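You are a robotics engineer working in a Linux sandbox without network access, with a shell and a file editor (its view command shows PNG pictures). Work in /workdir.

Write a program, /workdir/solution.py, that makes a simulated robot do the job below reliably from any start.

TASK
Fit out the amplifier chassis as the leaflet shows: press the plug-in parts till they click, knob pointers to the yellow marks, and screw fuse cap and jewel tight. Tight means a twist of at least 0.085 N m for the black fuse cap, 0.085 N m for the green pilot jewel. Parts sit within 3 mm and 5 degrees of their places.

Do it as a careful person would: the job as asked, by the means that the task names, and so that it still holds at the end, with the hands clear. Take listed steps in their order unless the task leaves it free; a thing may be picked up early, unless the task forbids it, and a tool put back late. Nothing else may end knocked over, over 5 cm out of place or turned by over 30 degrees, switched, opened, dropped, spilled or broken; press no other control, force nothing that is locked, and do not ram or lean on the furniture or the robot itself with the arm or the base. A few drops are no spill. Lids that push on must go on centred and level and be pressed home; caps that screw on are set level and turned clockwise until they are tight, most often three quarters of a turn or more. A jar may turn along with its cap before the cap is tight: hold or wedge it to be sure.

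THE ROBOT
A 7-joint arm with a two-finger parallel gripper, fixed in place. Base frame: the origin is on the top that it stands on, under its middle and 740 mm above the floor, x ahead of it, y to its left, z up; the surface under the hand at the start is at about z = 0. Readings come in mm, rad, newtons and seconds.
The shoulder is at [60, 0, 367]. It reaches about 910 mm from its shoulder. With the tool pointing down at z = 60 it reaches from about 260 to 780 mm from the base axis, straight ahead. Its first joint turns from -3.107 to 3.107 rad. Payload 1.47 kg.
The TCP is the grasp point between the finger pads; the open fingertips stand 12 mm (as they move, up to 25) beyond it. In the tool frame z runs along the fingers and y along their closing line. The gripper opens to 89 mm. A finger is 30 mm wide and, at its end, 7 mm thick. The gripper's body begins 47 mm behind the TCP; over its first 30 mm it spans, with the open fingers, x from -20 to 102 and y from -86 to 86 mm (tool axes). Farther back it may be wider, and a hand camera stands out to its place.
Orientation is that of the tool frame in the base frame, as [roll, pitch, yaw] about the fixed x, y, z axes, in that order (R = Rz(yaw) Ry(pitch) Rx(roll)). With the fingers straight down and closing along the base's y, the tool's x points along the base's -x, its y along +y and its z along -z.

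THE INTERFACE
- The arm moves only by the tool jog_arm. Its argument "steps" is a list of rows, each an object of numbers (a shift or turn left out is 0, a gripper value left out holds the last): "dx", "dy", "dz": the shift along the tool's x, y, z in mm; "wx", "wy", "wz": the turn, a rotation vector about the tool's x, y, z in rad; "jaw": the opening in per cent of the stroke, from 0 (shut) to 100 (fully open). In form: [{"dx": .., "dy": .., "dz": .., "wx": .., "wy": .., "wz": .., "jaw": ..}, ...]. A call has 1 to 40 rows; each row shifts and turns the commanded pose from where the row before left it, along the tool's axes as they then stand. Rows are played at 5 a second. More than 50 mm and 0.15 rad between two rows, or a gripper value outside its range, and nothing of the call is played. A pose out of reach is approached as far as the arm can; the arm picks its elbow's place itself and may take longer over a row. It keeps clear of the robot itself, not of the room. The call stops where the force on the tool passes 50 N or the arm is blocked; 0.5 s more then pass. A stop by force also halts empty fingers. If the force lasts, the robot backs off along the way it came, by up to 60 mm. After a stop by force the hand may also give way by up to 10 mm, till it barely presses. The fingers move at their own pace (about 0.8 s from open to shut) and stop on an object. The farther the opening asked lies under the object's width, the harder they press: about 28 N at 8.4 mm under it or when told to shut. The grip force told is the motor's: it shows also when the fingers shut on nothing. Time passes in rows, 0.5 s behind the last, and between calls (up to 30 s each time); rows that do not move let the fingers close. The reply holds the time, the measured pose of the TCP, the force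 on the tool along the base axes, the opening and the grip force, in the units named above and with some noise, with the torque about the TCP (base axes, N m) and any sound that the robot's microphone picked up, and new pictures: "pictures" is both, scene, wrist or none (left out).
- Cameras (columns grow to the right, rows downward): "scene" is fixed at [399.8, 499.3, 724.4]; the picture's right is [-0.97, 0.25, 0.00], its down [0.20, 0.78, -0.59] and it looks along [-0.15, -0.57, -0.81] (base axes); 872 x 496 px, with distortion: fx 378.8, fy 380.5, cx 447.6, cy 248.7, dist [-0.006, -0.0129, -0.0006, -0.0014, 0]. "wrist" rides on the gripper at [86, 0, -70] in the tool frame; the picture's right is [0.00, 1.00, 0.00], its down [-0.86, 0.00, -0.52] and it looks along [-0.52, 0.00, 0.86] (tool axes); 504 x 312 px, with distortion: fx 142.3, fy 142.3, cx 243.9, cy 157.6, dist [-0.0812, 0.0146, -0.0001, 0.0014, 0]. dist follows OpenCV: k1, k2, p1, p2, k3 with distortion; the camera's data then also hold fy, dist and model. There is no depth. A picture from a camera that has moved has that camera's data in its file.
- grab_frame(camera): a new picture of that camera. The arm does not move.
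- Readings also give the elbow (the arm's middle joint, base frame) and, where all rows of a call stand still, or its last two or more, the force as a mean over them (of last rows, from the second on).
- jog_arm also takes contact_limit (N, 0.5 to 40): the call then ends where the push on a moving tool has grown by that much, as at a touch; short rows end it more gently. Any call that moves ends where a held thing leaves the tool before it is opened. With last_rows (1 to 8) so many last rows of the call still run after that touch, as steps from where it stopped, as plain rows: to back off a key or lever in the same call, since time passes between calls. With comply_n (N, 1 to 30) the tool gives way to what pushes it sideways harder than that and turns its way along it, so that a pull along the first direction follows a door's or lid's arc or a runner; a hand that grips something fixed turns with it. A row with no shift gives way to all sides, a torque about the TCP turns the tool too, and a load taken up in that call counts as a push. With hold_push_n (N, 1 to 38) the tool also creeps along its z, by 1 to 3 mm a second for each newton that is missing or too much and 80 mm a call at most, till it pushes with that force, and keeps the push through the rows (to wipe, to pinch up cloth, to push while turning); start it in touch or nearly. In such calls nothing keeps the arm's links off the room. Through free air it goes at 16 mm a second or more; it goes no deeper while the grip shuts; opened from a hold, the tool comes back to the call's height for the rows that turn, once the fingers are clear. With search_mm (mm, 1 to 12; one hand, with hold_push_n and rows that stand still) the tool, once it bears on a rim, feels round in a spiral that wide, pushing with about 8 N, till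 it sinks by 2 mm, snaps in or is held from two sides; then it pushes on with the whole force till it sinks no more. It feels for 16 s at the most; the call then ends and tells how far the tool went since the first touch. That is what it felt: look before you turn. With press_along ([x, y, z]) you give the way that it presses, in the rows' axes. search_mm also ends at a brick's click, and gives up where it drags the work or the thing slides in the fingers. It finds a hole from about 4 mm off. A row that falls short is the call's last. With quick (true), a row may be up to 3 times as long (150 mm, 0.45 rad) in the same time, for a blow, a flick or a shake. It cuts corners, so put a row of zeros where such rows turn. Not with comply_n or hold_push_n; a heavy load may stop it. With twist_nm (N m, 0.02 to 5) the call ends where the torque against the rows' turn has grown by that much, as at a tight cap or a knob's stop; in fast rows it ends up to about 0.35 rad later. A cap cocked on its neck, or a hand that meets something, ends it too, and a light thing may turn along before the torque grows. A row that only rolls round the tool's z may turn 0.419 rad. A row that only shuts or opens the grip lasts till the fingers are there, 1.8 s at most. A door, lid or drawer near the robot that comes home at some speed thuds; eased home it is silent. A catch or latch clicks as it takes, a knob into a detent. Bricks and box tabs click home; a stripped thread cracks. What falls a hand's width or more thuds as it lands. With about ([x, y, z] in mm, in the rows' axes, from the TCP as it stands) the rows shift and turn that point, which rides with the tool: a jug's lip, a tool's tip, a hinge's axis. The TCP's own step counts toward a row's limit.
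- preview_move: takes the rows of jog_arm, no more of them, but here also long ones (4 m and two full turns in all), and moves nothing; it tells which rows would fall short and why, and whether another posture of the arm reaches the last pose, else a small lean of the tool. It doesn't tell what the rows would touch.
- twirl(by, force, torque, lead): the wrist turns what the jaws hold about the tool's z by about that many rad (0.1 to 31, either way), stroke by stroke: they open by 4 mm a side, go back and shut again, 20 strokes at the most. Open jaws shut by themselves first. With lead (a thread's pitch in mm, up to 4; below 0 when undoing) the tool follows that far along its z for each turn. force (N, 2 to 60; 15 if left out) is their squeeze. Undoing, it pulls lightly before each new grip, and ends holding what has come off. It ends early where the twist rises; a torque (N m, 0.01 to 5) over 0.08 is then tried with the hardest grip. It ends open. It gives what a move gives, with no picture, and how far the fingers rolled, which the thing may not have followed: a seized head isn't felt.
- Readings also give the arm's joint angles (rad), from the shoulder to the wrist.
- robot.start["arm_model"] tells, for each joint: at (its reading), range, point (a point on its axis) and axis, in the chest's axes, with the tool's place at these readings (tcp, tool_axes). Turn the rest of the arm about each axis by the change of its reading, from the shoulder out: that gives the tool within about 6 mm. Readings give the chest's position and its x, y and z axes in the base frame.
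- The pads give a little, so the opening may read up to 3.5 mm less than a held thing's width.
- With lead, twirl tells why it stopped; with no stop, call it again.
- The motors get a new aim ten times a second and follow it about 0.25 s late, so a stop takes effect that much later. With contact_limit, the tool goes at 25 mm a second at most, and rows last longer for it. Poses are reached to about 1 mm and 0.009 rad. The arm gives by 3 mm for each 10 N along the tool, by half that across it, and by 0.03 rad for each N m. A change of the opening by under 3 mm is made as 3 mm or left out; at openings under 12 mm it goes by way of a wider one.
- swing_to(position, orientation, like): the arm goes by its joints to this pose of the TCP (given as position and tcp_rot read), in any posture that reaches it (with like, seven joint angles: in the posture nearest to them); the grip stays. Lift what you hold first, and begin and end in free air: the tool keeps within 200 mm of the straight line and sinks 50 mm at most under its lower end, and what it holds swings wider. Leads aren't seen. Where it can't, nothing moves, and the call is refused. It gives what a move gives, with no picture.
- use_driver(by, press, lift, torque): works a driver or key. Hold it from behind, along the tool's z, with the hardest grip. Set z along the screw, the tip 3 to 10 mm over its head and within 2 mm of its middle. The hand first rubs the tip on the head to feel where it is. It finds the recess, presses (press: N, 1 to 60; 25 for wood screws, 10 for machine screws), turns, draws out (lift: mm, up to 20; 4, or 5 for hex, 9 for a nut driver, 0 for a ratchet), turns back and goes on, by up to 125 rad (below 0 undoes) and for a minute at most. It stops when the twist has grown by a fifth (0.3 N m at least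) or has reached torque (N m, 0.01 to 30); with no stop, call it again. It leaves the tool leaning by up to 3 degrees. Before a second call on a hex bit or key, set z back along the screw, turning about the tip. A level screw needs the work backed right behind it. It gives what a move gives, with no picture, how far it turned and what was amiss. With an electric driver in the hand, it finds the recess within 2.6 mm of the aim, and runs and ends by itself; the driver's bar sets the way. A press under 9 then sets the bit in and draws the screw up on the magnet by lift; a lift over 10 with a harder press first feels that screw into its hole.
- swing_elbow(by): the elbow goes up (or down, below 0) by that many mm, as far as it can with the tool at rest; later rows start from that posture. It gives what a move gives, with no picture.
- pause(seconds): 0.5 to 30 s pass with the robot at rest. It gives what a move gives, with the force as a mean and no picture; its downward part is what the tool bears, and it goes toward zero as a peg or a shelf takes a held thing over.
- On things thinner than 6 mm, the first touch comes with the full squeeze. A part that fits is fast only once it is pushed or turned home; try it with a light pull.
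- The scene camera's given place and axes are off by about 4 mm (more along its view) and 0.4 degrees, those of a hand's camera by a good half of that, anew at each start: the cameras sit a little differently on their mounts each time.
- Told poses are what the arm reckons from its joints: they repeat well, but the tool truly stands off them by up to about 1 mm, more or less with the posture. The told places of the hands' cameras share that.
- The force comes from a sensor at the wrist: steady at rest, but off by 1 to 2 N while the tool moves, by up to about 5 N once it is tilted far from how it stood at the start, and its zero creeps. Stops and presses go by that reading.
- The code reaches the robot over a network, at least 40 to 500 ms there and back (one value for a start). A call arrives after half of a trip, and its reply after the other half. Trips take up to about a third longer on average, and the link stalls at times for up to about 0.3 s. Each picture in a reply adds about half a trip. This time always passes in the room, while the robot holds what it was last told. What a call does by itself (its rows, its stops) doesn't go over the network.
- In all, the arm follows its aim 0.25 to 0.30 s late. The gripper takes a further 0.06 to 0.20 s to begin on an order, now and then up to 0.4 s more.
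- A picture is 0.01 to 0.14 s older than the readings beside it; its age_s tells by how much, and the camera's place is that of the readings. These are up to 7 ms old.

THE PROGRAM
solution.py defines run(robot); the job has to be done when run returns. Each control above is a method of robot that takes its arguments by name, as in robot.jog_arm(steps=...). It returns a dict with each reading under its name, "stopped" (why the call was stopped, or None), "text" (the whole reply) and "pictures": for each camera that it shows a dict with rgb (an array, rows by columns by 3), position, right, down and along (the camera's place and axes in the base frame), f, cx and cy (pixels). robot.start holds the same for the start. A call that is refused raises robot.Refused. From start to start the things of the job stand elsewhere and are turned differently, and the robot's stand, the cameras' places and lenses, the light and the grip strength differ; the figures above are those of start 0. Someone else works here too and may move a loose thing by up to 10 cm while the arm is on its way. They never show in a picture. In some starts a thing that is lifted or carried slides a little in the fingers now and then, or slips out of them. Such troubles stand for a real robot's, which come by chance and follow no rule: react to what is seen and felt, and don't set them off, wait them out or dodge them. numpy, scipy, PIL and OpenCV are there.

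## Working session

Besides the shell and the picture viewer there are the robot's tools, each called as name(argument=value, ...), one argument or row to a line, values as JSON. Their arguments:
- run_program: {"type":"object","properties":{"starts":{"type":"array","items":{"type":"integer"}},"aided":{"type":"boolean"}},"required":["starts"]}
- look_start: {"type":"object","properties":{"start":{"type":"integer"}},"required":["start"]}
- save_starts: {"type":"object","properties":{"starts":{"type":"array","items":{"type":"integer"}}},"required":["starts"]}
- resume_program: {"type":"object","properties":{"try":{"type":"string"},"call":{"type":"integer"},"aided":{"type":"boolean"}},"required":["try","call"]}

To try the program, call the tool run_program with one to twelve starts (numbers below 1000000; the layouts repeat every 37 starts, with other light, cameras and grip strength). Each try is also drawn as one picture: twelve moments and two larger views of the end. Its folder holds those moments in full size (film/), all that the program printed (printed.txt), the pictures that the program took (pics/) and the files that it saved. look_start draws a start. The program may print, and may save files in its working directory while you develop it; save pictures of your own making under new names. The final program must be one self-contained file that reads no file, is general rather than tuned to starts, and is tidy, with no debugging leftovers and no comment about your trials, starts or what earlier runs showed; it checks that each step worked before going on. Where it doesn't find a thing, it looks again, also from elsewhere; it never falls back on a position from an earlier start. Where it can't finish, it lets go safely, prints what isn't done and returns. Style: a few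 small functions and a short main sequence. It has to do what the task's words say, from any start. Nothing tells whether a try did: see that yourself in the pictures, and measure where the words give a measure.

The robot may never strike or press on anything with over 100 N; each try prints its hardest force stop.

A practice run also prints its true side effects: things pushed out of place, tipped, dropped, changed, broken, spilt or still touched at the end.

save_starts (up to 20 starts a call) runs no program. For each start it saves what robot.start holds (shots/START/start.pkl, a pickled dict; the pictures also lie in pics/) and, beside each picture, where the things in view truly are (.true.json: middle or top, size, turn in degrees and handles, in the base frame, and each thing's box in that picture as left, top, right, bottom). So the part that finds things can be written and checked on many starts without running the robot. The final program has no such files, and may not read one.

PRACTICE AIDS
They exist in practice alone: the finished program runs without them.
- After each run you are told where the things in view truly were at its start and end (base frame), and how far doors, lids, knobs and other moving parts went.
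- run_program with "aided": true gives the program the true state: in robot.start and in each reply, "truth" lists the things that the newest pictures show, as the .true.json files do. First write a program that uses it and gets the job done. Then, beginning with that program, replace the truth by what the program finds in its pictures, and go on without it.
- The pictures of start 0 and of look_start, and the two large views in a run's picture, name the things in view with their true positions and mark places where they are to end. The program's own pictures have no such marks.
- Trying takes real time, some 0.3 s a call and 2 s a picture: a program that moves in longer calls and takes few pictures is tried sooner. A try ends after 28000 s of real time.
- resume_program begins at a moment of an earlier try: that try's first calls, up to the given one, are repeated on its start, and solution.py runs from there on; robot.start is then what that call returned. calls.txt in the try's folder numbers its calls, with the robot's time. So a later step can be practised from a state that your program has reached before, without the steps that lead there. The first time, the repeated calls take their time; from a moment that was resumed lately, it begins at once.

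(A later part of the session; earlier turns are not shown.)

```bash
cd /workdir; cat src/c_view.py src/d_chassis.py src/e_parts.py
```

```text
# ---------------------------------------------------------------- pictures

DECK_TOP, BLOCK_FACE, PRINT, CLOTH, FIRST_KIND = range(1, 6)


def network(rgb, channels, layers, outputs, weights):
    """Runs a small convolutional network over a picture; its outputs are maps. The layers are
    b: a residual block, d: down to half the size, u: up again. The weights are signed bytes, packed."""
    stream = io.BytesIO(lzma.decompress(base64.b85decode("".join(weights.split()))))

    def take(*shape):
        return np.frombuffer(stream.read(np.prod(shape)), np.int8).reshape(shape) / np.float32(48)

    tones = np.log((np.pad(rgb, ((1, 1), (1, 1), (0, 0)), "edge") + np.float32(8)) / 128)
    tones = tones @ np.float32([[-1.2, 4.8, 0], [-0.4, -8.4, 1.5], [1.6, 3.6, 0]]) + np.float32([1.2, 0, 0])
    x = np.tensordot(sliding_window_view(tones, (4, 4), (0, 1))[::2, ::2], take(3, 4, 4, channels), 3) + take(channels)
    skipped = []
    for layer in layers:
        if layer == "d":
            skipped.append(x)
            x = cv2.resize(x, None, fx=0.5, fy=0.5)
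        elif layer == "u":
            x = (cv2.resize(x, None, fx=2, fy=2) + skipped.pop()) / 2
        else:
            hidden = np.maximum(np.tensordot(x, take(channels, channels), 1) + take(channels), 0)
            x = x + cv2.merge([cv2.filter2D(plane, -1, take(3, 3), borderType=cv2.BORDER_CONSTANT)
                               for plane in cv2.split(hidden)])
    return np.tensordot(x, take(channels, outputs), 1) + take(outputs)


class View:
    """A picture with its camera. mount corrects the camera's given place and axes."""

    def __init__(self, picture, mount=np.zeros(6)):
        self.rgb = picture["rgb"].astype(np.uint8)
        self.told_p = vec(*picture["position"])
        self.told_R = Rotation.from_matrix(vec(picture["right"], picture["down"], picture["along"]).T).as_matrix()
        self.f, self.middle = vec(picture["f"], picture.get("fy", picture["f"])), vec(picture["cx"], picture["cy"])
        self.dist, self.size = vec(*picture["dist"]), vec(*self.rgb.shape[1::-1])
        self.clear = np.ones(self.rgb.shape[:2], np.uint8)
        self.remount(mount)
        self.read()

    def read(self):
        """Notes, as bytes, the chance of each class at each pixel, and the lead of each kind of part over them."""
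        height, width = self.clear.shape
        maps = network(np.pad(self.rgb, ((0, -height % 16), (0, -width % 16), (0, 0)), "edge"), **CLASS_NET)
        chances = np.moveaxis(softmax(cv2.resize(maps, None, fx=2, fy=2)[:height, :width], -1), -1, 0).copy()
        self.classes = np.uint8(255 * chances[:FIRST_KIND])
        leads = np.arctanh(0.9 * (chances[FIRST_KIND:] - chances[:FIRST_KIND].sum(0)))
        self.evidence = dict(zip(KINDS, np.uint8(128.5 + 86 * leads)))

    def remount(self, mount):
        self.mount, self.p, self.R = mount, self.told_p + self.told_R @ mount[:3], self.told_R @ rotation(mount[3:])

    def project(self, points):
        """Columns and rows of points; points outside the field of view land outside the picture."""
        local = (points - self.p.astype(points.dtype)) @ self.R.astype(points.dtype)
        depth = np.maximum(local[..., 2], 1e-3)
        x, y = local[..., 0] / depth, local[..., 1] / depth
        k1, k2, p1, p2, k3, fx, fy, cx, cy = np.r_[self.dist, self.f, self.middle].tolist()
        r2 = np.minimum(x * x + y * y, 1.3 * float(norm(self.size / 2 / self.f)) ** 2)
        gain = 1 + r2 * (k1 + r2 * (k2 + r2 * k3)) + 2 * (p1 * np.clip(y, -3, 3) + p2 * np.clip(x, -3, 3))
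        return np.stack([(x * gain + p2 * r2) * fx + cx, (y * gain + p1 * r2) * fy + cy], -1)

    def pick(self, image, points):
        """Values of an image of this picture's size where the points show, zero outside it."""
        return sample(image, self.project(points))

    def outline(self, points, grow=0):
        """A mask of the pixels that the hull of the points covers, grown by some pixels."""
        mask = np.zeros_like(self.clear)
        ahead = points[unit(points - self.p) @ self.R[:, 2] > 0.15]
        if len(ahead) > 2:
            corners = cv2.convexHull(np.round(self.project(ahead)).astype(np.int32))
            cv2.fillConvexPoly(mask, corners, 1)
            if grow:
                cv2.polylines(mask, [corners], True, 1, 2 * grow)
        return mask > 0

    def hide(self, balls):
        """Marks what these balls cover as not to be trusted."""
        for ball in balls[(balls[:, :3] - self.p) @ self.R[:, 2] > balls[:, 3]]:
            sight = frame(ball[:3] - self.p, self.R[:, 0])
            self.clear[self.outline(ball[:3] + (ball[3] + 2) * heading(np.arange(12) * np.pi / 6) @ sight.T)] = 0


def sample(image, pixels):
    flat = np.clip(pixels, -9, 9999).astype(np.float32).reshape(-1, 2)
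    rows = np.concatenate([flat, np.zeros((1024 - len(flat) % 1024, 2), np.float32)]).reshape(-1, 1024, 2)
    values = cv2.remap(image, rows, None, cv2.INTER_LINEAR)
    return values.reshape((-1,) + image.shape[2:])[:len(flat)].reshape(pixels.shape[:-1] + image.shape[2:])


def disc(radius):
    return cv2.getStructuringElement(cv2.MORPH_ELLIPSE, (2 * radius + 1,) * 2)


def sheet(xs, ys, z):
    """A level sheet of points, x growing to the right and y downward."""
    return np.stack(np.broadcast_arrays(xs, ys[:, None], z), -1)


def overhead(views, label, points):
    """The chance of a class at the points, the nearest views counting most."""
    total, weights = 0, 1e-12
    for view in views:
        pixels = view.project(points.astype(np.float32))
        weight = sample(view.clear, pixels) * (200 / norm(points - view.p)) ** 6
        total, weights = total + weight * sample(view.classes[label], pixels), weights + weight
    return np.float32(total / weights / 255)

# ---------------------------------------------------------------- the chassis

DECK = 52.0
PREAMPS = [(-155, -2), (-100, -2), (-45, -2)]
OUTPUTS, RECTIFIER = [(-68, 65), (-3, 65)], (64, 65)
CLAMPS, LINK = [(22, -4), (87, -4)], (152, -10)
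SHAFTS, PILOT, FUSE = [(-155, -70), (-100, -70), (-45, -70), (10, -70)], (85, -70), (152, -70)


def ring(inner, outer):
    return lambda x, y: np.abs(np.hypot(x, y) - (inner + outer) / 2) < (outer - inner) / 2, outer + 3, outer + 3


def word(width):
    return lambda x, y: (np.abs(x) < width / 2) & (np.abs(y) < 2.25), width / 2 + 3, 5.25


ARROW = lambda x, y: (y < 3) & (np.abs(x) < (y + 6) / 2), 7.5, 7.5
MARKS = ([(vec(x, y, DECK + 7.3), ring(6.5, 13)) for x, y in PREAMPS]
         + [(vec(x, y, DECK + 12.6), ring(10, 17.5)) for x, y in OUTPUTS]
         + [(vec(x, y, DECK + 14), ring(15.7, 18.5)) for x, y in CLAMPS]
         + [(vec(x, y + 22.05, DECK), ARROW) for x, y in SHAFTS]
         + [(vec(x - 0.55, y - below, DECK), word(width)) for (x, y), below, width in zip(
             PREAMPS + OUTPUTS + [RECTIFIER, LINK] + SHAFTS + [PILOT, FUSE],
             [22.9] * 3 + [24.95] * 3 + [21.3] + [21.05] * 6, (27, 27, 27, 26, 26, 31, 14, 17, 19, 28, 29, 18, 17))])


def rough_chassis(views):
    """The chassis' place from pictures taken high above it, or None. Its back is toward the leaflet."""
    cells = sheet(np.arange(-500, 900, 4.0), np.arange(-800, 800, 4.0), DECK)
    deck = cv2.morphologyEx(np.uint8(overhead(views, DECK_TOP, cells) > 0.5), cv2.MORPH_OPEN, disc(2))
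    deck = cv2.morphologyEx(cv2.morphologyEx(deck, cv2.MORPH_CLOSE, disc(3)), cv2.MORPH_OPEN, disc(4))
    count, labels, stats, _ = cv2.connectedComponentsWithStats(deck)
    if count < 2:
        return None
    middle, size, angle = cv2.minAreaRect(np.float32(cells[labels == 1 + stats[1:, 4].argmax(), :2]))
    if np.abs(np.sort(size) - (200, 380)).max() > 35:
        return None
    places = [Place(*middle, np.radians(angle + 90 * (size[1] > size[0]) + flip)) for flip in (0, 180)]
    behind = grid(np.arange(-200, 200, 20), np.arange(230, 330, 20), [DECK])
    return max(places, key=lambda place: overhead(views, PRINT, place.put(behind)).mean())


def sight_mark(view, place, mark, reach):
    """The pixel at which a mark shows within reach mm of where it is expected, or None."""
    (centre, (inside, half_x, half_y)), n = mark, int(2 * reach)
    xs, ys = (np.arange(-int(2 * half) - n, int(2 * half) + n + 1) / 2 for half in (half_x, half_y))
    pixels = view.project(place.put(centre + sheet(xs, ys, 0)))
    blur = 0.8 / min(norm(pixels[0, 1] - pixels[0, 0]), norm(pixels[1, 0] - pixels[0, 0]))
    if blur > 3.6 or sample(view.clear, pixels[n:-n, n:-n]).min() < 1:
        return None
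    pattern = cv2.GaussianBlur(inside(*np.meshgrid(xs, ys)).astype(np.float32), (0, 0), blur)[n:-n, n:-n]
    match = cv2.matchTemplate(sample(view.rgb[..., 0].astype(np.float32), pixels), pattern, cv2.TM_CCOEFF_NORMED)
    row, column = np.unravel_index(match.argmax(), match.shape)
    if not (0 < row < 2 * n and 0 < column < 2 * n and match.max() > 0.78):
        return None
    peak = [i - n + (a - c) / (a - 2 * b + c) / 2
            for i, (a, b, c) in ((column, match[row, column - 1:column + 2]), (row, match[row - 1:row + 2, column]))]
    return view.project(place.put(centre + vec(*peak, 0) / 2))


def fit_chassis(views, place, reaches=(4, 2.5), calibrate=False):
    """The chassis' place from its marks, with the camera's mount if asked, and the number of marks that agree."""
    guess, mount, start = place.pose, views[0].mount, place.pose
    for reach in reaches:
        sights = [[(mark[0], pixel) for mark in MARKS
                   if (pixel := sight_mark(view, Place(*guess), mark, reach)) is not None] for view in views]
        if sum(map(len, sights)) < 3:
            return place, 0

        def misses(x):
            for view in views:
                view.remount(x[3:] if calibrate else mount)
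            miss = [view.project(Place(*x[:3]).put(np.array([s[0] for s in seen]))) - [s[1] for s in seen]
                    for view, seen in zip(views, sights) if seen]
            return np.r_[(x[:3] - start) * (0.01, 0.01, 3), x[3:] * vec(0.1, 0.1, 0.1, 50, 50, 50)[:len(x) - 3],
                         np.concatenate(miss).ravel()]

        fit = least_squares(misses, np.r_[guess, views[0].mount] if calibrate else guess, loss="cauchy", f_scale=0.5,
                            x_scale="jac")
        guess, miss = fit.x[:3], misses(fit.x)[len(fit.x):].reshape(-1, 2)
    return Place(*guess), int((norm(miss) < 0.8).sum())

# ---------------------------------------------------------------- the parts


class Kind:
    """A round part. profile gives its radius at some heights over its foot; grip is the height down to which the
    fingers reach when it is fitted, tilt that of its axis when it lies, sunk its depth in a block's hole,
    and rise how far it is lifted to clear its socket."""

    def __init__(self, name, profile, grip, tilt=90, sunk=0, rise=42):
        self.name, self.grip, self.tilt, self.sunk, self.rise = name, grip, np.radians(tilt), sunk, rise
        self.corners = vec((0, 0), *profile, (profile[-1][0], 0))
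        self.length, self.radius = self.corners.max(0)
        self.spans = [(a[0], b[0], max(a[1], b[1])) for a, b in zip(self.corners, self.corners[1:]) if b[0] > a[0]]
        heights = np.r_[self.corners[1:-1, 0], np.linspace(0.01, self.length - 0.01, 2 + int(self.length / 14))]
        radii = np.r_[self.corners[1:-1, 1], np.interp(heights[len(profile):], *self.corners.T)]
        self.skin = (heading(np.arange(12) * np.pi / 6)[:, None] * radii[:, None]
                     + np.outer(heights - self.length / 2, UP)).reshape(-1, 3)

    def drop(self, axes):
        """How far its lowest point lies under its middle."""
        rise = axes[..., 2:]
        return (self.corners[:, 1] * np.sqrt(np.abs(1 - rise ** 2)) - (self.corners[:, 0] - self.length / 2) * rise).max(-1)

    @functools.cache
    def surface(self, count):
        """Points spread over the part as it shows from +x, measured from its middle, and their normals,
        which are as long as the area that they stand for."""
        steps, t = np.diff(self.corners, axis=0), (np.arange(400) + 0.5) / 400
        line, slope = self.corners[:-1, None] + t[:, None] * steps[:, None], unit(steps)
        facing = np.where(np.abs(slope[:, 1]) < 0.15, 0.5, 1)
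        area = np.cumsum(2 * np.pi * line[..., 1] * (facing * norm(steps))[:, None] / len(t))
        piece, i = np.divmod(np.searchsorted(area, (np.arange(count) + 0.5) / count * area[-1]), len(t))
        outward = heading(wrap(2.39996 * np.arange(count)) * facing[piece])
        points = outward * line[piece, i, 1:] + np.outer(line[piece, i, 0] - self.length / 2, UP)
        normals = outward * slope[piece, :1] - np.outer(slope[piece, 1], UP)
        return np.float32(points), np.float32(normals * area[-1] / count)


KINDS = OUTPUT_VALVE, RECTIFIER_VALVE, CAPACITOR, PREAMP_VALVE, CAN, LINK_PLUG, CARTRIDGE, FUSE_CAP, BULB, JEWEL, KNOB = (
    Kind("output valve", [(0, 9.5), (12, 9.5), (12, 16), (36, 16), (78, 15.3), (88, 11), (93, 1)], 55, sunk=12),
    Kind("rectifier valve", [(0, 9.5), (12, 9.5), (12, 16), (36, 16), (45, 14.5), (66, 18.7), (86, 14), (95, 10), (99, 1)],
         54, tilt=86, sunk=12),
    Kind("capacitor", [(0, 15), (62, 15)], 38),
    Kind("preamp valve", [(0, 6), (7, 6), (8, 10.5), (46, 10.5), (53, 7), (59, 1)], 24, sunk=7),
    Kind("screening can", [(0, 14.4), (64, 14.4)], 40, rise=78),
    Kind("link plug", [(0, 6), (7, 6), (7, 12), (25, 12)], 11, sunk=7),
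    Kind("fuse", [(0, 3.2), (32, 3.2)], 21.5, sunk=13),
    Kind("fuse cap", [(0, 10.3), (28, 10.3)], 10),
    Kind("pilot bulb", [(0, 4.5), (12, 4.5), (17, 5.4), (22, 4), (24, 1)], 14, sunk=12),
    Kind("jewel", [(0, 12.4), (17, 12.4), (22, 11), (27, 7), (29, 1)], 6),
    Kind("knob", [(0, 14), (3, 14), (3, 11.3), (19, 10.5)], 6, tilt=99))


class Part:
    def __init__(self, kind, middle, axis=UP):
        self.kind, self.middle, self.axis, self.sureness = kind, middle, axis, 1.0

    def at(self, height):
        return self.middle + np.multiply.outer(height - self.kind.length / 2, self.axis)

    def solids(self):
        return [Cylinder(self.at(low), self.axis, high - low, radius) for low, high, radius in self.kind.spans]

    def hull(self):
        return self.middle + self.kind.skin @ frame(self.axis, SKEW).T

    def balls(self):
        radius = min(self.kind.radius, self.kind.length / 2)
        return np.c_[self.at(np.linspace(radius, self.kind.length - radius, 5)), np.full(5, self.kind.radius)]
```

```bash
cd /workdir; cat src/f_bench.py src/g_sight.py; cat pl1.py pl7.py; cat dev.py | head -80
```

```text
# ---------------------------------------------------------------- the bench round the chassis

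BLOCK_TOP, BLOCK_HALF = 18.0, vec(85, 125)
HOLES = [[(PREAMP_VALVE, x, 28, 7.5) for x in (-57, 0, 57)],
         [(OUTPUT_VALVE, -57, 92, 11), (OUTPUT_VALVE, 0, 92, 11), (RECTIFIER_VALVE, 57, 92, 11),
          (LINK_PLUG, -57, -33, 7.5), (CARTRIDGE, -57, -93, 4), (BULB, 0, -93, 5.3)]]


class Heap:
    """A crumpled cloth, given by a mask of its footprint over a grid of 4 mm from corner."""

    def __init__(self, mask, place, corner):
        self.place, self.corner = place, corner
        self.map = 4 * (cv2.distanceTransform(1 - mask, cv2.DIST_L2, 5) - cv2.distanceTransform(mask, cv2.DIST_L2, 5))
        cells = place.put(np.c_[12 * np.argwhere(mask[::3, ::3])[:, ::-1] + corner, np.full(mask[::3, ::3].sum(), 18)])
        self.balls = np.c_[cells, np.full(len(cells), 9)]
        self.centre, self.half = cells.mean(0), np.ptp(cells, axis=0) * 0.7 + 80 * UP

    def distance(self, points):
        cells = np.clip((self.place.take(points)[..., :2] - self.corner) / 4, 0, vec(*self.map.shape[::-1]) - 1)
        return np.maximum(sample(self.map, cells) + np.maximum(points[..., 2] - 30, 0) / 2, points[..., 2] - 105)


def fit_border(image, axes, corner, start, half, edges):
    """The place of a rectangle that is lighter than its surroundings in a map with 2 mm cells from corner.
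    edges are the outward directions of the sides that count."""
    t = np.linspace(-0.97, 0.97, 40)[:, None]
    rim = np.concatenate([(edge + t * vec(-edge[1], edge[0])) * half for edge in vec(*edges)])
    outward = np.repeat(vec(*edges), len(t), 0)

    def contrast(poses, reach):
        R = turn(2, poses[..., 2])[..., :2, :2]
        values = [sample(image, (poses[..., None, :2] + (rim + k * outward) @ np.swapaxes(R, -1, -2) - corner) / 2)
                  for k in np.linspace(-reach, reach, 6)]
        return np.tanh(sum(values[:3]) - sum(values[3:])).mean(-1)

    poses = vec(*start, 0) + grid([-20, 20], [-60, -20, 20, 60], [0])
    for reach in (25, 8, 3):
        poses, scores = climb(lambda x: contrast(x, reach), poses, vec(0.6, 0.6, 0.003) * reach)
    x, y, yaw = poses[scores.argmax()]
    return Place(*axes.at(x, y, 0)[:2], axes.pose[2] + yaw), scores.max()


def leaflet_solids(front):
    """The tent-shaped leaflet whose front edge lies along the x of this place."""
    lean = turn(0, np.radians(-29))
    return [Box(front.put(lean @ vec(0, 6, 152)), (218, 8, 155), front.R @ lean), front.box((0, 150, 55), (218, 88, 55))]


class Bench:
    """What stands on the table besides the parts: the chassis, two blocks, the leaflet and cloths."""

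    def __init__(self, views, chassis):
        self.chassis, corner = chassis, vec(-680, -300)
        points = chassis.put(sheet(np.arange(corner[0], 680, 2), np.arange(corner[1], 460, 2), BLOCK_TOP))
        faces = overhead(views, BLOCK_FACE, points)
        blocks = [fit_border(faces, chassis, corner, (x, 20), BLOCK_HALF, [(1, 0), (-1, 0), (0, 1), (0, -1)])
                  for x in (-310, 310)]
        front = fit_border(overhead(views, PRINT, points), chassis, corner, (0, 220), vec(210, 8), [(1, 0), (-1, 0), (0, -1)])
        self.blocks, self.scores = [block[0] for block in blocks], [blocks[0][1], blocks[1][1], front[1]]
        self.front = Place(*front[0].at(0, -17, 0)[:2], front[0].pose[2])
        self.leaflet = leaflet_solids(self.front)
        self.body = [chassis.box((0, 0, DECK / 2), (190, 100, DECK / 2)), chassis.box((-151, 65, 74), (28, 29, 24)),
                     chassis.box((148, 65, 77), (35, 31, 25))]
        points = points[::2, ::2]
        apart = clearance(np.dstack([points, 0 * points[..., 0]])[..., None, :], self.leaflet + self.body + STAND) > 5
        mask = cv2.morphologyEx(np.uint8(apart & (overhead(views, CLOTH, points) > 0.3)), cv2.MORPH_OPEN, disc(2))
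        count, labels, stats, _ = cv2.connectedComponentsWithStats(mask)
        self.cloths = [Heap(cv2.morphologyEx(cv2.dilate(np.uint8(labels == i), disc(2)), cv2.MORPH_CLOSE, disc(8)), chassis, corner)
                       for i in range(1, count) if stats[i, 4] > 400]
        self.slabs = [block.box((0, 0, BLOCK_TOP / 2), (*BLOCK_HALF, BLOCK_TOP / 2)) for block in self.blocks]
        self.holes = [(kind, block.at(x, y, BLOCK_TOP), radius)
                      for block, holes in zip(self.blocks, HOLES) for kind, x, y, radius in holes]
        self.sockets = [Cylinder(chassis.at(x, y, DECK), UP, height, radius) for places, height, radius in (
            (PREAMPS + [LINK], 8, 13), (OUTPUTS + [RECTIFIER], 13, 18), (CLAMPS, 14, 19), (SHAFTS, 17, 5),
            ([PILOT], 11, 11), ([FUSE], 18, 9)) for x, y in places]
        self.solids = self.body + self.slabs + self.leaflet + self.cloths
        self.ground = np.zeros((1000, 1000), np.float32)
        for solid in self.slabs + self.body + self.sockets:
            rim = solid.hull() - 1.5 * np.sign((solid.hull() - solid.centre) @ chassis.R) @ chassis.R.T
            corners = cv2.convexHull(np.int32(8 * (rim[:, :2] + 1000)))
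            cv2.fillConvexPoly(self.ground, corners, solid.hull()[:, 2].max(), cv2.LINE_8, 4)

    def level(self, points):
        """The height of what lies under the points: table, block or chassis."""
        return sample(self.ground, (points[..., :2] + 1000) / 2)

    def headroom(self, view):
        """For each pixel, 255 less the height under which the bench's fittings or the hand hide things."""
        image = np.full_like(view.clear, 255)
        for solid in sorted(self.slabs + self.body + self.sockets, key=lambda solid: solid.hull()[:, 2].max()):
            hull = solid.hull()
            image[view.outline(hull[hull[:, 2] > hull[:, 2].max() - 0.1])] = 255 - hull[:, 2].max()
        return image * view.clear

    def free_spots(self, near, solids):
        """Places on the table with room for a part and the hand, the best first."""
        spots = self.chassis.put(grid(np.arange(-500, 501, 20), np.arange(-190, 171, 20), [0]))
        room = clearance(np.c_[spots + 10 * UP, np.zeros(len(spots))][:, None], solids + STAND, 90)
        merit = room - 0.04 * norm(spots - near) - 0.2 * np.abs(norm(spots - SHOULDER * (1, 1, 0)) - 480)
        return spots[room > 52][thinned(spots[room > 52], merit[room > 52], 50, 8)]

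# ---------------------------------------------------------------- finding parts


def axis_of(poses):
    """The axes of poses (x, y, tilt, azimuth)."""
    return heading(poses[..., 3]) * np.sin(poses[..., 2:3]) + UP * np.cos(poses[..., 2:3])


LEAN_GAIN, VOTE = 0.04, 0.1


def thinned(points, scores, apart, most):
    """Indices of the best points that keep apart from each other."""
    kept, left = [], np.argsort(-scores)
    while len(left) and len(kept) < most:
        kept.append(left[0])
        left = left[norm(points[left] - points[left[0]]) > apart]
    return np.array(kept, int)


class Search:
    """A search for parts in some views. What is known to be there is struck out of them."""

    def __init__(self, views, bench, known=()):
        self.views, self.bench, self.rooms = views, bench, [bench.headroom(view) for view in views]
        self.struck = {kind: [room.copy() for room in self.rooms] for kind in KINDS}
        for part in known:
            self.strike(part)

    def strike(self, part):
        for view, room in zip(self.views, self.struck[part.kind]):
            room[view.outline(part.hull(), 1)] = 0

    def says(self, points):
        """How much each view has a say about each point."""
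        around = points[:, None] + vec((9, 9, 9), (-9, -9, 9), (9, -9, 0), (-9, 9, 0))
        weights = np.array([(view.pick(room, around) + around[..., 2] > 255).mean(1)
                            * (200 / np.maximum(norm(points - view.p), 170)) ** 2.5
                            for view, room in zip(self.views, self.rooms)])
        weights *= weights > 0.15 * weights.max(0)
        return weights / (weights.sum(0) + 0.1)

    def hint(self, kind, points, weights):
        """How far the views agree that this kind is at the points."""
        return sum(weight * (view.pick(view.evidence[kind], points) / 128 - 1) * (view.pick(room, points) > 0)
                   for view, room, weight in zip(self.views, self.struck[kind], weights))

    def support(self, kind, middles, axes, weights, count):
        """The area over which the views agree with parts in these poses (sets, poses, 3), less that over which
        they disagree; and the area that the parts show. Both are in units of the part's size."""
        local, normals = kind.surface(count)
        total, area = np.zeros((2,) + middles.shape[:-1])
        for view, room, weight in zip(self.views, self.struck[kind], weights):
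            near = weight > 0
            if near.any():
                R, offsets = np.float32(frame(axes[near], view.p - middles[near])), np.float32(view.p - middles[near])
                points = np.float32(middles[near])[..., None, :] + local @ np.swapaxes(R, -1, -2)
                pixels = view.project(points)
                sight = offsets[..., None, :] @ R - local
                facing = np.maximum(dot(sight, normals), 0) / norm(sight) ** 3 * dot(offsets, offsets).mean(-1)[:, None, None]
                shown = facing * np.clip(points[..., 2] + sample(room, pixels) - 254, 0, 1)
                values = sample(view.evidence[kind], pixels) / np.float32(128) - 1
                total[near] += weight[near, None] * dot(shown, values)
                area[near] += weight[near, None] * (facing + shown).sum(-1) / 2
        return vec(total, area) / (2 * kind.radius * kind.length)

    def rested(self, kind, poses):
        """Middles and axes of parts in these poses (x, y, tilt, azimuth) that rest on their lowest points."""
        axes, places = axis_of(poses), poses[..., :3] * (1, 1, 0)
        skin = np.float32(kind.skin) @ np.float32(np.swapaxes(frame(axes, np.cross(UP, heading(poses[..., 3]))), -1, -2))
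        lowest = skin[..., 2].min(-1, keepdims=True)
        ground = self.bench.level(np.float32(places)[..., None, :] + skin) * (skin[..., 2] < lowest + 1.5)
        return places + UP * (ground.max(-1, keepdims=True) - lowest), axes

    def rate(self, part):
        part.score, area = self.support(part.kind, part.middle[None, None], part.axis[None, None],
                                        self.says(part.middle[None]), 300)[:, 0, 0]
        part.sureness, part.area, part.vote = part.score / (area + 0.1), area, self.vote(part)
        part.score += VOTE * part.vote * area
        return part

    def vote(self, part):
        """How strongly the looks of a part's ends say that its axis points to its top rather than its foot."""
        steps, total, weights = np.linspace(-0.92, 0.92, 24) * (part.kind.radius + 5), 0, 0.5
        for side in (-1, 1):
            end = part.middle + side * (part.kind.length / 2 - 3) * part.axis
            for view, room in zip(self.views, self.rooms):
                axes = frame(view.p - end, side * part.axis)
                facing, points = axes[:, 2] @ part.axis * side, end + sheet(steps, steps, 0) @ axes.T
                shown = (view.pick(room, points) + points[..., 2] > 255)[6:-6, 6:-6].mean()
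                if facing > -0.25 and shown > 0.6 and norm(view.p - end) < 300:
                    patch = cv2.remap(view.rgb, np.float32(view.project(points)), None, cv2.INTER_CUBIC)
                    weight = (0.4 + max(facing, 0)) * min(180 / norm(view.p - end), 1) ** 2
                    total += weight * side * network(patch, **END_NET)[..., KINDS.index(part.kind)].mean()
                    weights += weight
        return total / weights

    def settle(self, kind, poses):
        """The parts near these poses that suit the views best: resting so, or leaning if that is clearly better."""
        def leaning(rows):
            axes = unit(rows[..., 3:])
            hover = rows[..., 2:3] - kind.drop(axes)[..., None] - (0, BLOCK_TOP, DECK)
            return self.support(kind, rows[..., :3], axes, weights, 120)[0] - 0.015 * np.abs(hover).min(-1)

        weights = self.says(self.rested(kind, poses)[0])
        poses, score = climb(lambda x: self.support(kind, *self.rested(kind, x), weights, 120)[0], poses, vec(4, 4, 0, 0.2), 8, 16)
        resting = np.hstack(self.rested(kind, poses))
        free, gain = climb(leaning, resting, vec(4, 4, 4, 0.25, 0.25, 0.25), 12, 20)
        tilted = np.abs(np.arccos(unit(free[:, 3:])[:, 2]) - poses[:, 2]) > 0.2
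        return [self.rate(Part(kind, row[:3], unit(row[3:])))
                for row in np.where((tilted & (gain > score + LEAN_GAIN))[:, None], free, resting)]

    def in_hole(self, kind, centre):
        middle = centre + UP * (kind.length / 2 - kind.sunk)
        weights = self.says(middle[None] + UP * kind.sunk)
        found = climb(lambda x: self.support(kind, x, 0 * x + UP, weights, 300)[0], middle[None], vec(1.2, 1.2, 0), 6, 12)[0][0]
        return self.rate(Part(kind, found if norm(found - middle) < 4 else middle))

    def candidates(self, kind, spots, most):
        """The likeliest parts of a kind at the spots, which lie on the ground."""
        holes = [self.in_hole(kind, centre) for holder, centre, _ in self.bench.holes
                 if holder is kind and norm(spots - centre).min() < 8]
        weights = self.says(spots + UP * kind.radius)
        hint = np.max([self.hint(kind, spots + UP * z, weights) for z in (kind.radius, kind.length / 2)], 0)
        best = thinned(spots[hint > -0.3], hint[hint > -0.3], kind.radius / 2, 12 * most)
        if not len(best):
            return holes
        spots, weights = spots[hint > -0.3][best], weights[:, hint > -0.3][:, best]
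        ways = vec((0, 0), (np.pi, 0), *((kind.tilt, azimuth) for azimuth in np.arange(16) * np.pi / 8))
        poses = np.dstack(np.broadcast_arrays(*spots[:, :2].T[..., None], *ways.T))
        score, poses = self.support(kind, *self.rested(kind, poses), weights, 40)[0].ravel(), poses.reshape(-1, 4)
        poses = poses[thinned(np.c_[poses[:, :2], kind.length / 3 * axis_of(poses)], score, kind.length / 3, most)]
        flipped = np.c_[poses[:, :2], np.where(poses[:, 2] == kind.tilt, kind.tilt, np.pi - poses[:, 2]), poses[:, 3] + np.pi]
        return holes + [part for part in self.settle(kind, np.r_[poses, flipped])
                        if not any(part.axis[2] > 0.9 and norm((part.middle - hole.middle)[:2]) < 6 for hole in holes)]

    def find(self, kind, count, area):
        """Up to count parts of a kind over the level points of area, best first."""
        options, found = self.candidates(kind, area + UP * self.bench.level(area)[:, None], 3 + 3 * count), []
        while options and len(found) < count:
            found.append(max(options, key=lambda part: part.score))
            self.strike(found[-1])
            options = [self.rate(part) for part in options
                       if len(found) < count and clearance(np.r_[part.middle, 0][None], found[-1].solids()) > 2]
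        return found
from dev import *
class R0: start=pickle.load(open(sorted(glob.glob('shots/*/start.pkl'))[0],'rb'))
arm=Arm(R0)
def world(s):
    f=f'data/{s}_bench.pk'
    if not os.path.exists(f):
        V,ch,T=data(s); V=V[1:2]+[v for v in V[2:] if abs(v.p[2]-245)<=26]
        for v in V: v.read()
        pickle.dump(Bench(V,ch),open(f,'wb'))
    return pickle.load(open(f,'rb')),labs(s)[0]
def desc(h,R): return ('end' if abs(h.R[2,1])>.8 else f'l{np.degrees(np.arccos(-h.R[2,2])):.0f}')+f't{np.degrees(np.arccos(-R[2,2])):.0f}r{np.degrees(h.tilt):.0f}'
SEATS={OUTPUT_VALVE:(OUTPUTS,53.5),RECTIFIER_VALVE:([RECTIFIER],53.5),CAPACITOR:(CLAMPS,51.6),PREAMP_VALVE:(PREAMPS,52.4),CAN:(PREAMPS,51.1),LINK_PLUG:([LINK],52.5),CARTRIDGE:([FUSE],51.5),FUSE_CAP:([FUSE],60),BULB:([PILOT],52.1),JEWEL:([PILOT],57),KNOB:(SHAFTS,54.1)}
if __name__=='__main__':
  for s in (STARTS[int(sys.argv[1])::2] if len(sys.argv)==2 else map(int,sys.argv[2:])):
    b,P=world(s); out=[]; t0=time.time(); done=[]; whim=lambda:0
    for k in KINDS:
        for p,xy in zip(sorted([p for p in P if p.kind is k],key=lambda p:-p.axis[2]),SEATS[k][0]):
            foot=b.chassis.at(*xy,SEATS[k][1])
            P.remove(p); solids=b.solids+b.sockets+[c for x in P+done for c in x.solids()]; near=solids+STAND
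            done.append(Part(k,foot+UP*k.length/2))
            if p.axis[2]>.98:
                p.axis=UP; w=plan_fit(arm,p,foot,near,whim)
                if w:
                    h=w[0]
                    if h.R[2,2]>-.99 or abs(h.shift)>3: out.append(f'{k.name[:8]}:L{np.degrees(np.arcsin(h.R[2,0])):.0f}s{h.shift}')
                    continue
                out.append(f'NOFIT')
            spots=b.free_spots(p.middle,solids); a=plan_move(arm,p,True,spots,near,whim); c=plan_move(arm,p,False,spots,near,whim) if a[0]>4 else (np.inf,)
            if a[0]>4 or out[-1:]==['NOFIT']: out.append(f'{k.name[:6]}{np.degrees(np.arccos(p.axis[2])):.0f}:'+'/'.join(f'{x[0]:.1f}'+(desc(x[1],x[2][1]) if x[0]<99 else '') for x in (a,c)))
            if a[0]<99 and not plan_fit(arm,a[4],foot,near,whim): out.append('NOFIT2'+k.name)
    print(s,f'{time.time()-t0:.0f}s',*out,flush=True)
from pl1 import *
import pl1
for s in (STARTS[int(sys.argv[1])::2] if len(sys.argv)==2 else map(int,sys.argv[2:])):
    b,P=world(s); out=[]; t0=time.time(); done=[]; whim=lambda:0
    for k,socks,home,*_ in LEAFLET:
        for p,xy in zip(sorted([p for p in P if p.kind is k],key=lambda p:-p.axis[2]),socks):
            foot=b.chassis.at(*xy,home)
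            P.remove(p); solids=b.solids+b.sockets+[c for x in P+done for c in x.solids()]; near=solids+STAND
            done.append(Part(k,foot+UP*k.length/2)); o=''
            w=None
            if p.axis[2]>.98:
                p.axis=UP; w=plan_fit(arm,p,foot,near,whim)
                if not w: o+='NOFIT'
            if not w:
                spots=b.free_spots(p.middle,solids); a=plan_move(arm,p,True,spots,near,whim); c=plan_move(arm,p,False,spots,near,whim) if a[0]>4 else (np.inf,)
                if a[0]>6 and c[0]>6 or o: o+=f'{np.degrees(np.arccos(p.axis[2])):.0f}:'+'/'.join(f'{x[0]:.1f}'+(desc(x[1],x[2][1]) if x[0]<99 else '') for x in (a,c))
                if a[0]<99:
                    w=plan_fit(arm,a[4],foot,near,whim)
                    if not w: o+='NOFIT2'
            if w and w[0].R[2,2]>-.999: o+=f'L{np.degrees(np.arcsin(w[0].R[2,0])):.0f}'
            for ang in [0]+[-2.]*(k in(FUSE_CAP,JEWEL))+[2.]*(k is KNOB):
                try:
                    h,q,_,R,a=plan_stroke(arm,k,foot,ang,near,whim)
                    if R[2,2]>-.999 or a!=ang: o+=f'{"S" if ang else "P"}{np.degrees(np.arcsin(h.R[2,0])):.0f}'+(f'({a:.1f})' if a!=ang else '')
                except Trouble: o+=f'NOSTROKE{ang}'
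            if o: out.append(k.name.replace('fuse cap','fcap').replace('screening','can')[:4]+':'+o)
    print(s%37,f'{time.time()-t0:.0f}s',*out,flush=True)
import pickle,sys,json,time,glob,os
for f in sorted(glob.glob('/workdir/src/[a-z]_*.py')): exec(compile(open(f).read(),f,'exec'))
from tools_sheet import sheet as tile
np.set_printoptions(precision=2,suppress=True,linewidth=170)
def truth_of(log):
    th={}
    for n,r in log:
        for t in r.get('truth',[]): th[(t['name'],tuple(t['centre']))]=t
    return list(th.values())
CAM_P=vec(86,0,-70); CAM_R=np.array([[0,1,0],[-.857,0,-.515],[-.515,0,.857]]).T
def wview(pic,opening=88.9,mount=np.zeros(6)):
    v=View(pic,mount); R=v.told_R@CAM_R.T; p=v.told_p-R@CAM_P
    v.hide(carried(hand_balls(opening),p,R)); v.clear[int(v.project(p+R@vec(31,0,-48))[1]):]=0
    for s in STAND: v.clear[v.outline(s.hull(),2)]=0
    return v
def crop(v,c,half=30,res=.25,label=None):
    c=np.asarray(c,float); F=frame(c-v.p,np.cross(UP,c-v.p)); g=np.arange(-half,half,res)
    P=c+g[None,:,None]*-F[:,0]+g[:,None,None]*-F[:,1]
    uv=v.project(P).astype(np.float32)
    im=cv2.remap(v.rgb,uv,None,cv2.INTER_CUBIC).clip(0,255).astype(np.uint8)[...,::-1].copy()
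    cv2.putText(im,label or f'{norm(c-v.p):.0f} el{np.degrees(np.arcsin(-F[2,2])):.0f}',(2,12),0,.45,(0,255,255)); return im
def ortho(v,c,half=50,res=.4):
    g=np.arange(-half,half,res); P=np.asarray(c,float)+g[None,:,None]*vec(1,0,0)-g[:,None,None]*vec(0,1,0)
    im=cv2.remap(v.rgb,v.project(P).astype(np.float32),None,cv2.INTER_CUBIC).clip(0,255).astype(np.uint8)[...,::-1].copy()
    n=len(g)//2; cv2.drawMarker(im,(n,n),(0,255,255),0,8); return im
def load(s,run='022'):
    log=pickle.load(open(f'runs/{run}_start{s}/log.pkl','rb'))
    V=[wview(r['pictures']['wrist'],r['tool'][2],mount=log[-1][1]['mount']) for n,r in log if n!='start']
    T=truth_of(log); c=[t for t in T if 'chassis' in t['name']][0]
    ch=fit_chassis(V[:5],Place(*c['centre'][:2],np.radians(c['yaw'])),(9,4,2.5))[0]
    return V,ch,T
GOOD=[0,1,2,4,5,6,7,8,9,10]
ALL=[OUTPUT_VALVE]*2+[RECTIFIER_VALVE]+[CAPACITOR]*2+[PREAMP_VALVE]*3+[CAN]*3+[LINK_PLUG,CARTRIDGE,FUSE_CAP,BULB,JEWEL]+[KNOB]*4
def tkind(t):
    for k in ALL[::-1]:
        if t['name'].endswith(k.name): return k
def draw(v,parts,scale=1):
    im=cv2.resize(v.rgb[...,::-1],None,fx=scale,fy=scale,interpolation=cv2.INTER_CUBIC)
    for p in parts:
        if norm(p.middle-v.p)>450: continue
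        px=(v.project(p.hull())+.5)*scale-.5; cv2.polylines(im,[cv2.convexHull(np.int32(px*16))],True,(0,255,0),1,cv2.LINE_AA,4)
        t=np.int32((v.project(p.at(p.kind.length))+.5)*scale); cv2.circle(im,tuple(t.tolist()),2,(255,0,255),-1); cv2.putText(im,p.kind.name[:3],(int(t[0])+8,int(t[1])),0,.4,(0,255,255))
    return im
def area_of(ch): return ch.put(grid(np.arange(-620,620,5),np.arange(-280,300,5),[0]))
def labels(s,run='022'):
    out=[]
    for n,m,a,t in pickle.load(open(f'runs/{run}_start{s}/labels.pkl','rb')):
        out.append(Part([k for k in ALL if k.name==n][0],m,a)); out[-1].true=t
    return out
STARTS=[s for s in range(37,74) if s!=72]
def data(s,read=False):
    d=pickle.load(open(f'/workdir/data/{s}.pkl','rb')); V=[]
    for x in d['views']: v=View.__new__(View); v.__dict__.update(x); V.append(v); read and v.read()
    return V,Place(*d['ch']),d['T']
KIND={k.name:k for k in ALL}
def labs(s):
    d=pickle.load(open(f'/workdir/data/{s}_labels.pkl','rb')); P=[]
    for n,m,a,t in d['parts']: P.append(Part(KIND[n],m,a)); P[-1].true=t
    return P,d
def save_labs(s,P,d):
    d['parts']=[(p.kind.name,p.middle,p.axis,p.true) for p in P]; pickle.dump(d,open(f'/workdir/data/{s}_labels.pkl','wb'))
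def tones(rgb): return np.log(rgb + np.float32(8)) @ np.float32([[-0.6, 0.8, 0], [-0.2, -1.4, 1], [0.8, 0.6, 0]])
def spy(run):
    f=open(glob.glob(f'/workdir/runs/{run.replace("_","_start")}/spy.pk')[0],'rb'); L=[]
    try:
        while True: L.append(pickle.load(f))
    except (EOFError,pickle.UnpicklingError): return L
def pose(r): return vec(*r['position']),Rotation.from_euler('xyz',r['tcp_rot']).as_matrix()
def picview(r):
    pic=dict(r['pictures']['wrist']); pic['rgb']=cv2.imdecode(pic['rgb'],1); v=View(pic,r.get('mount',np.zeros(6))); return v
```

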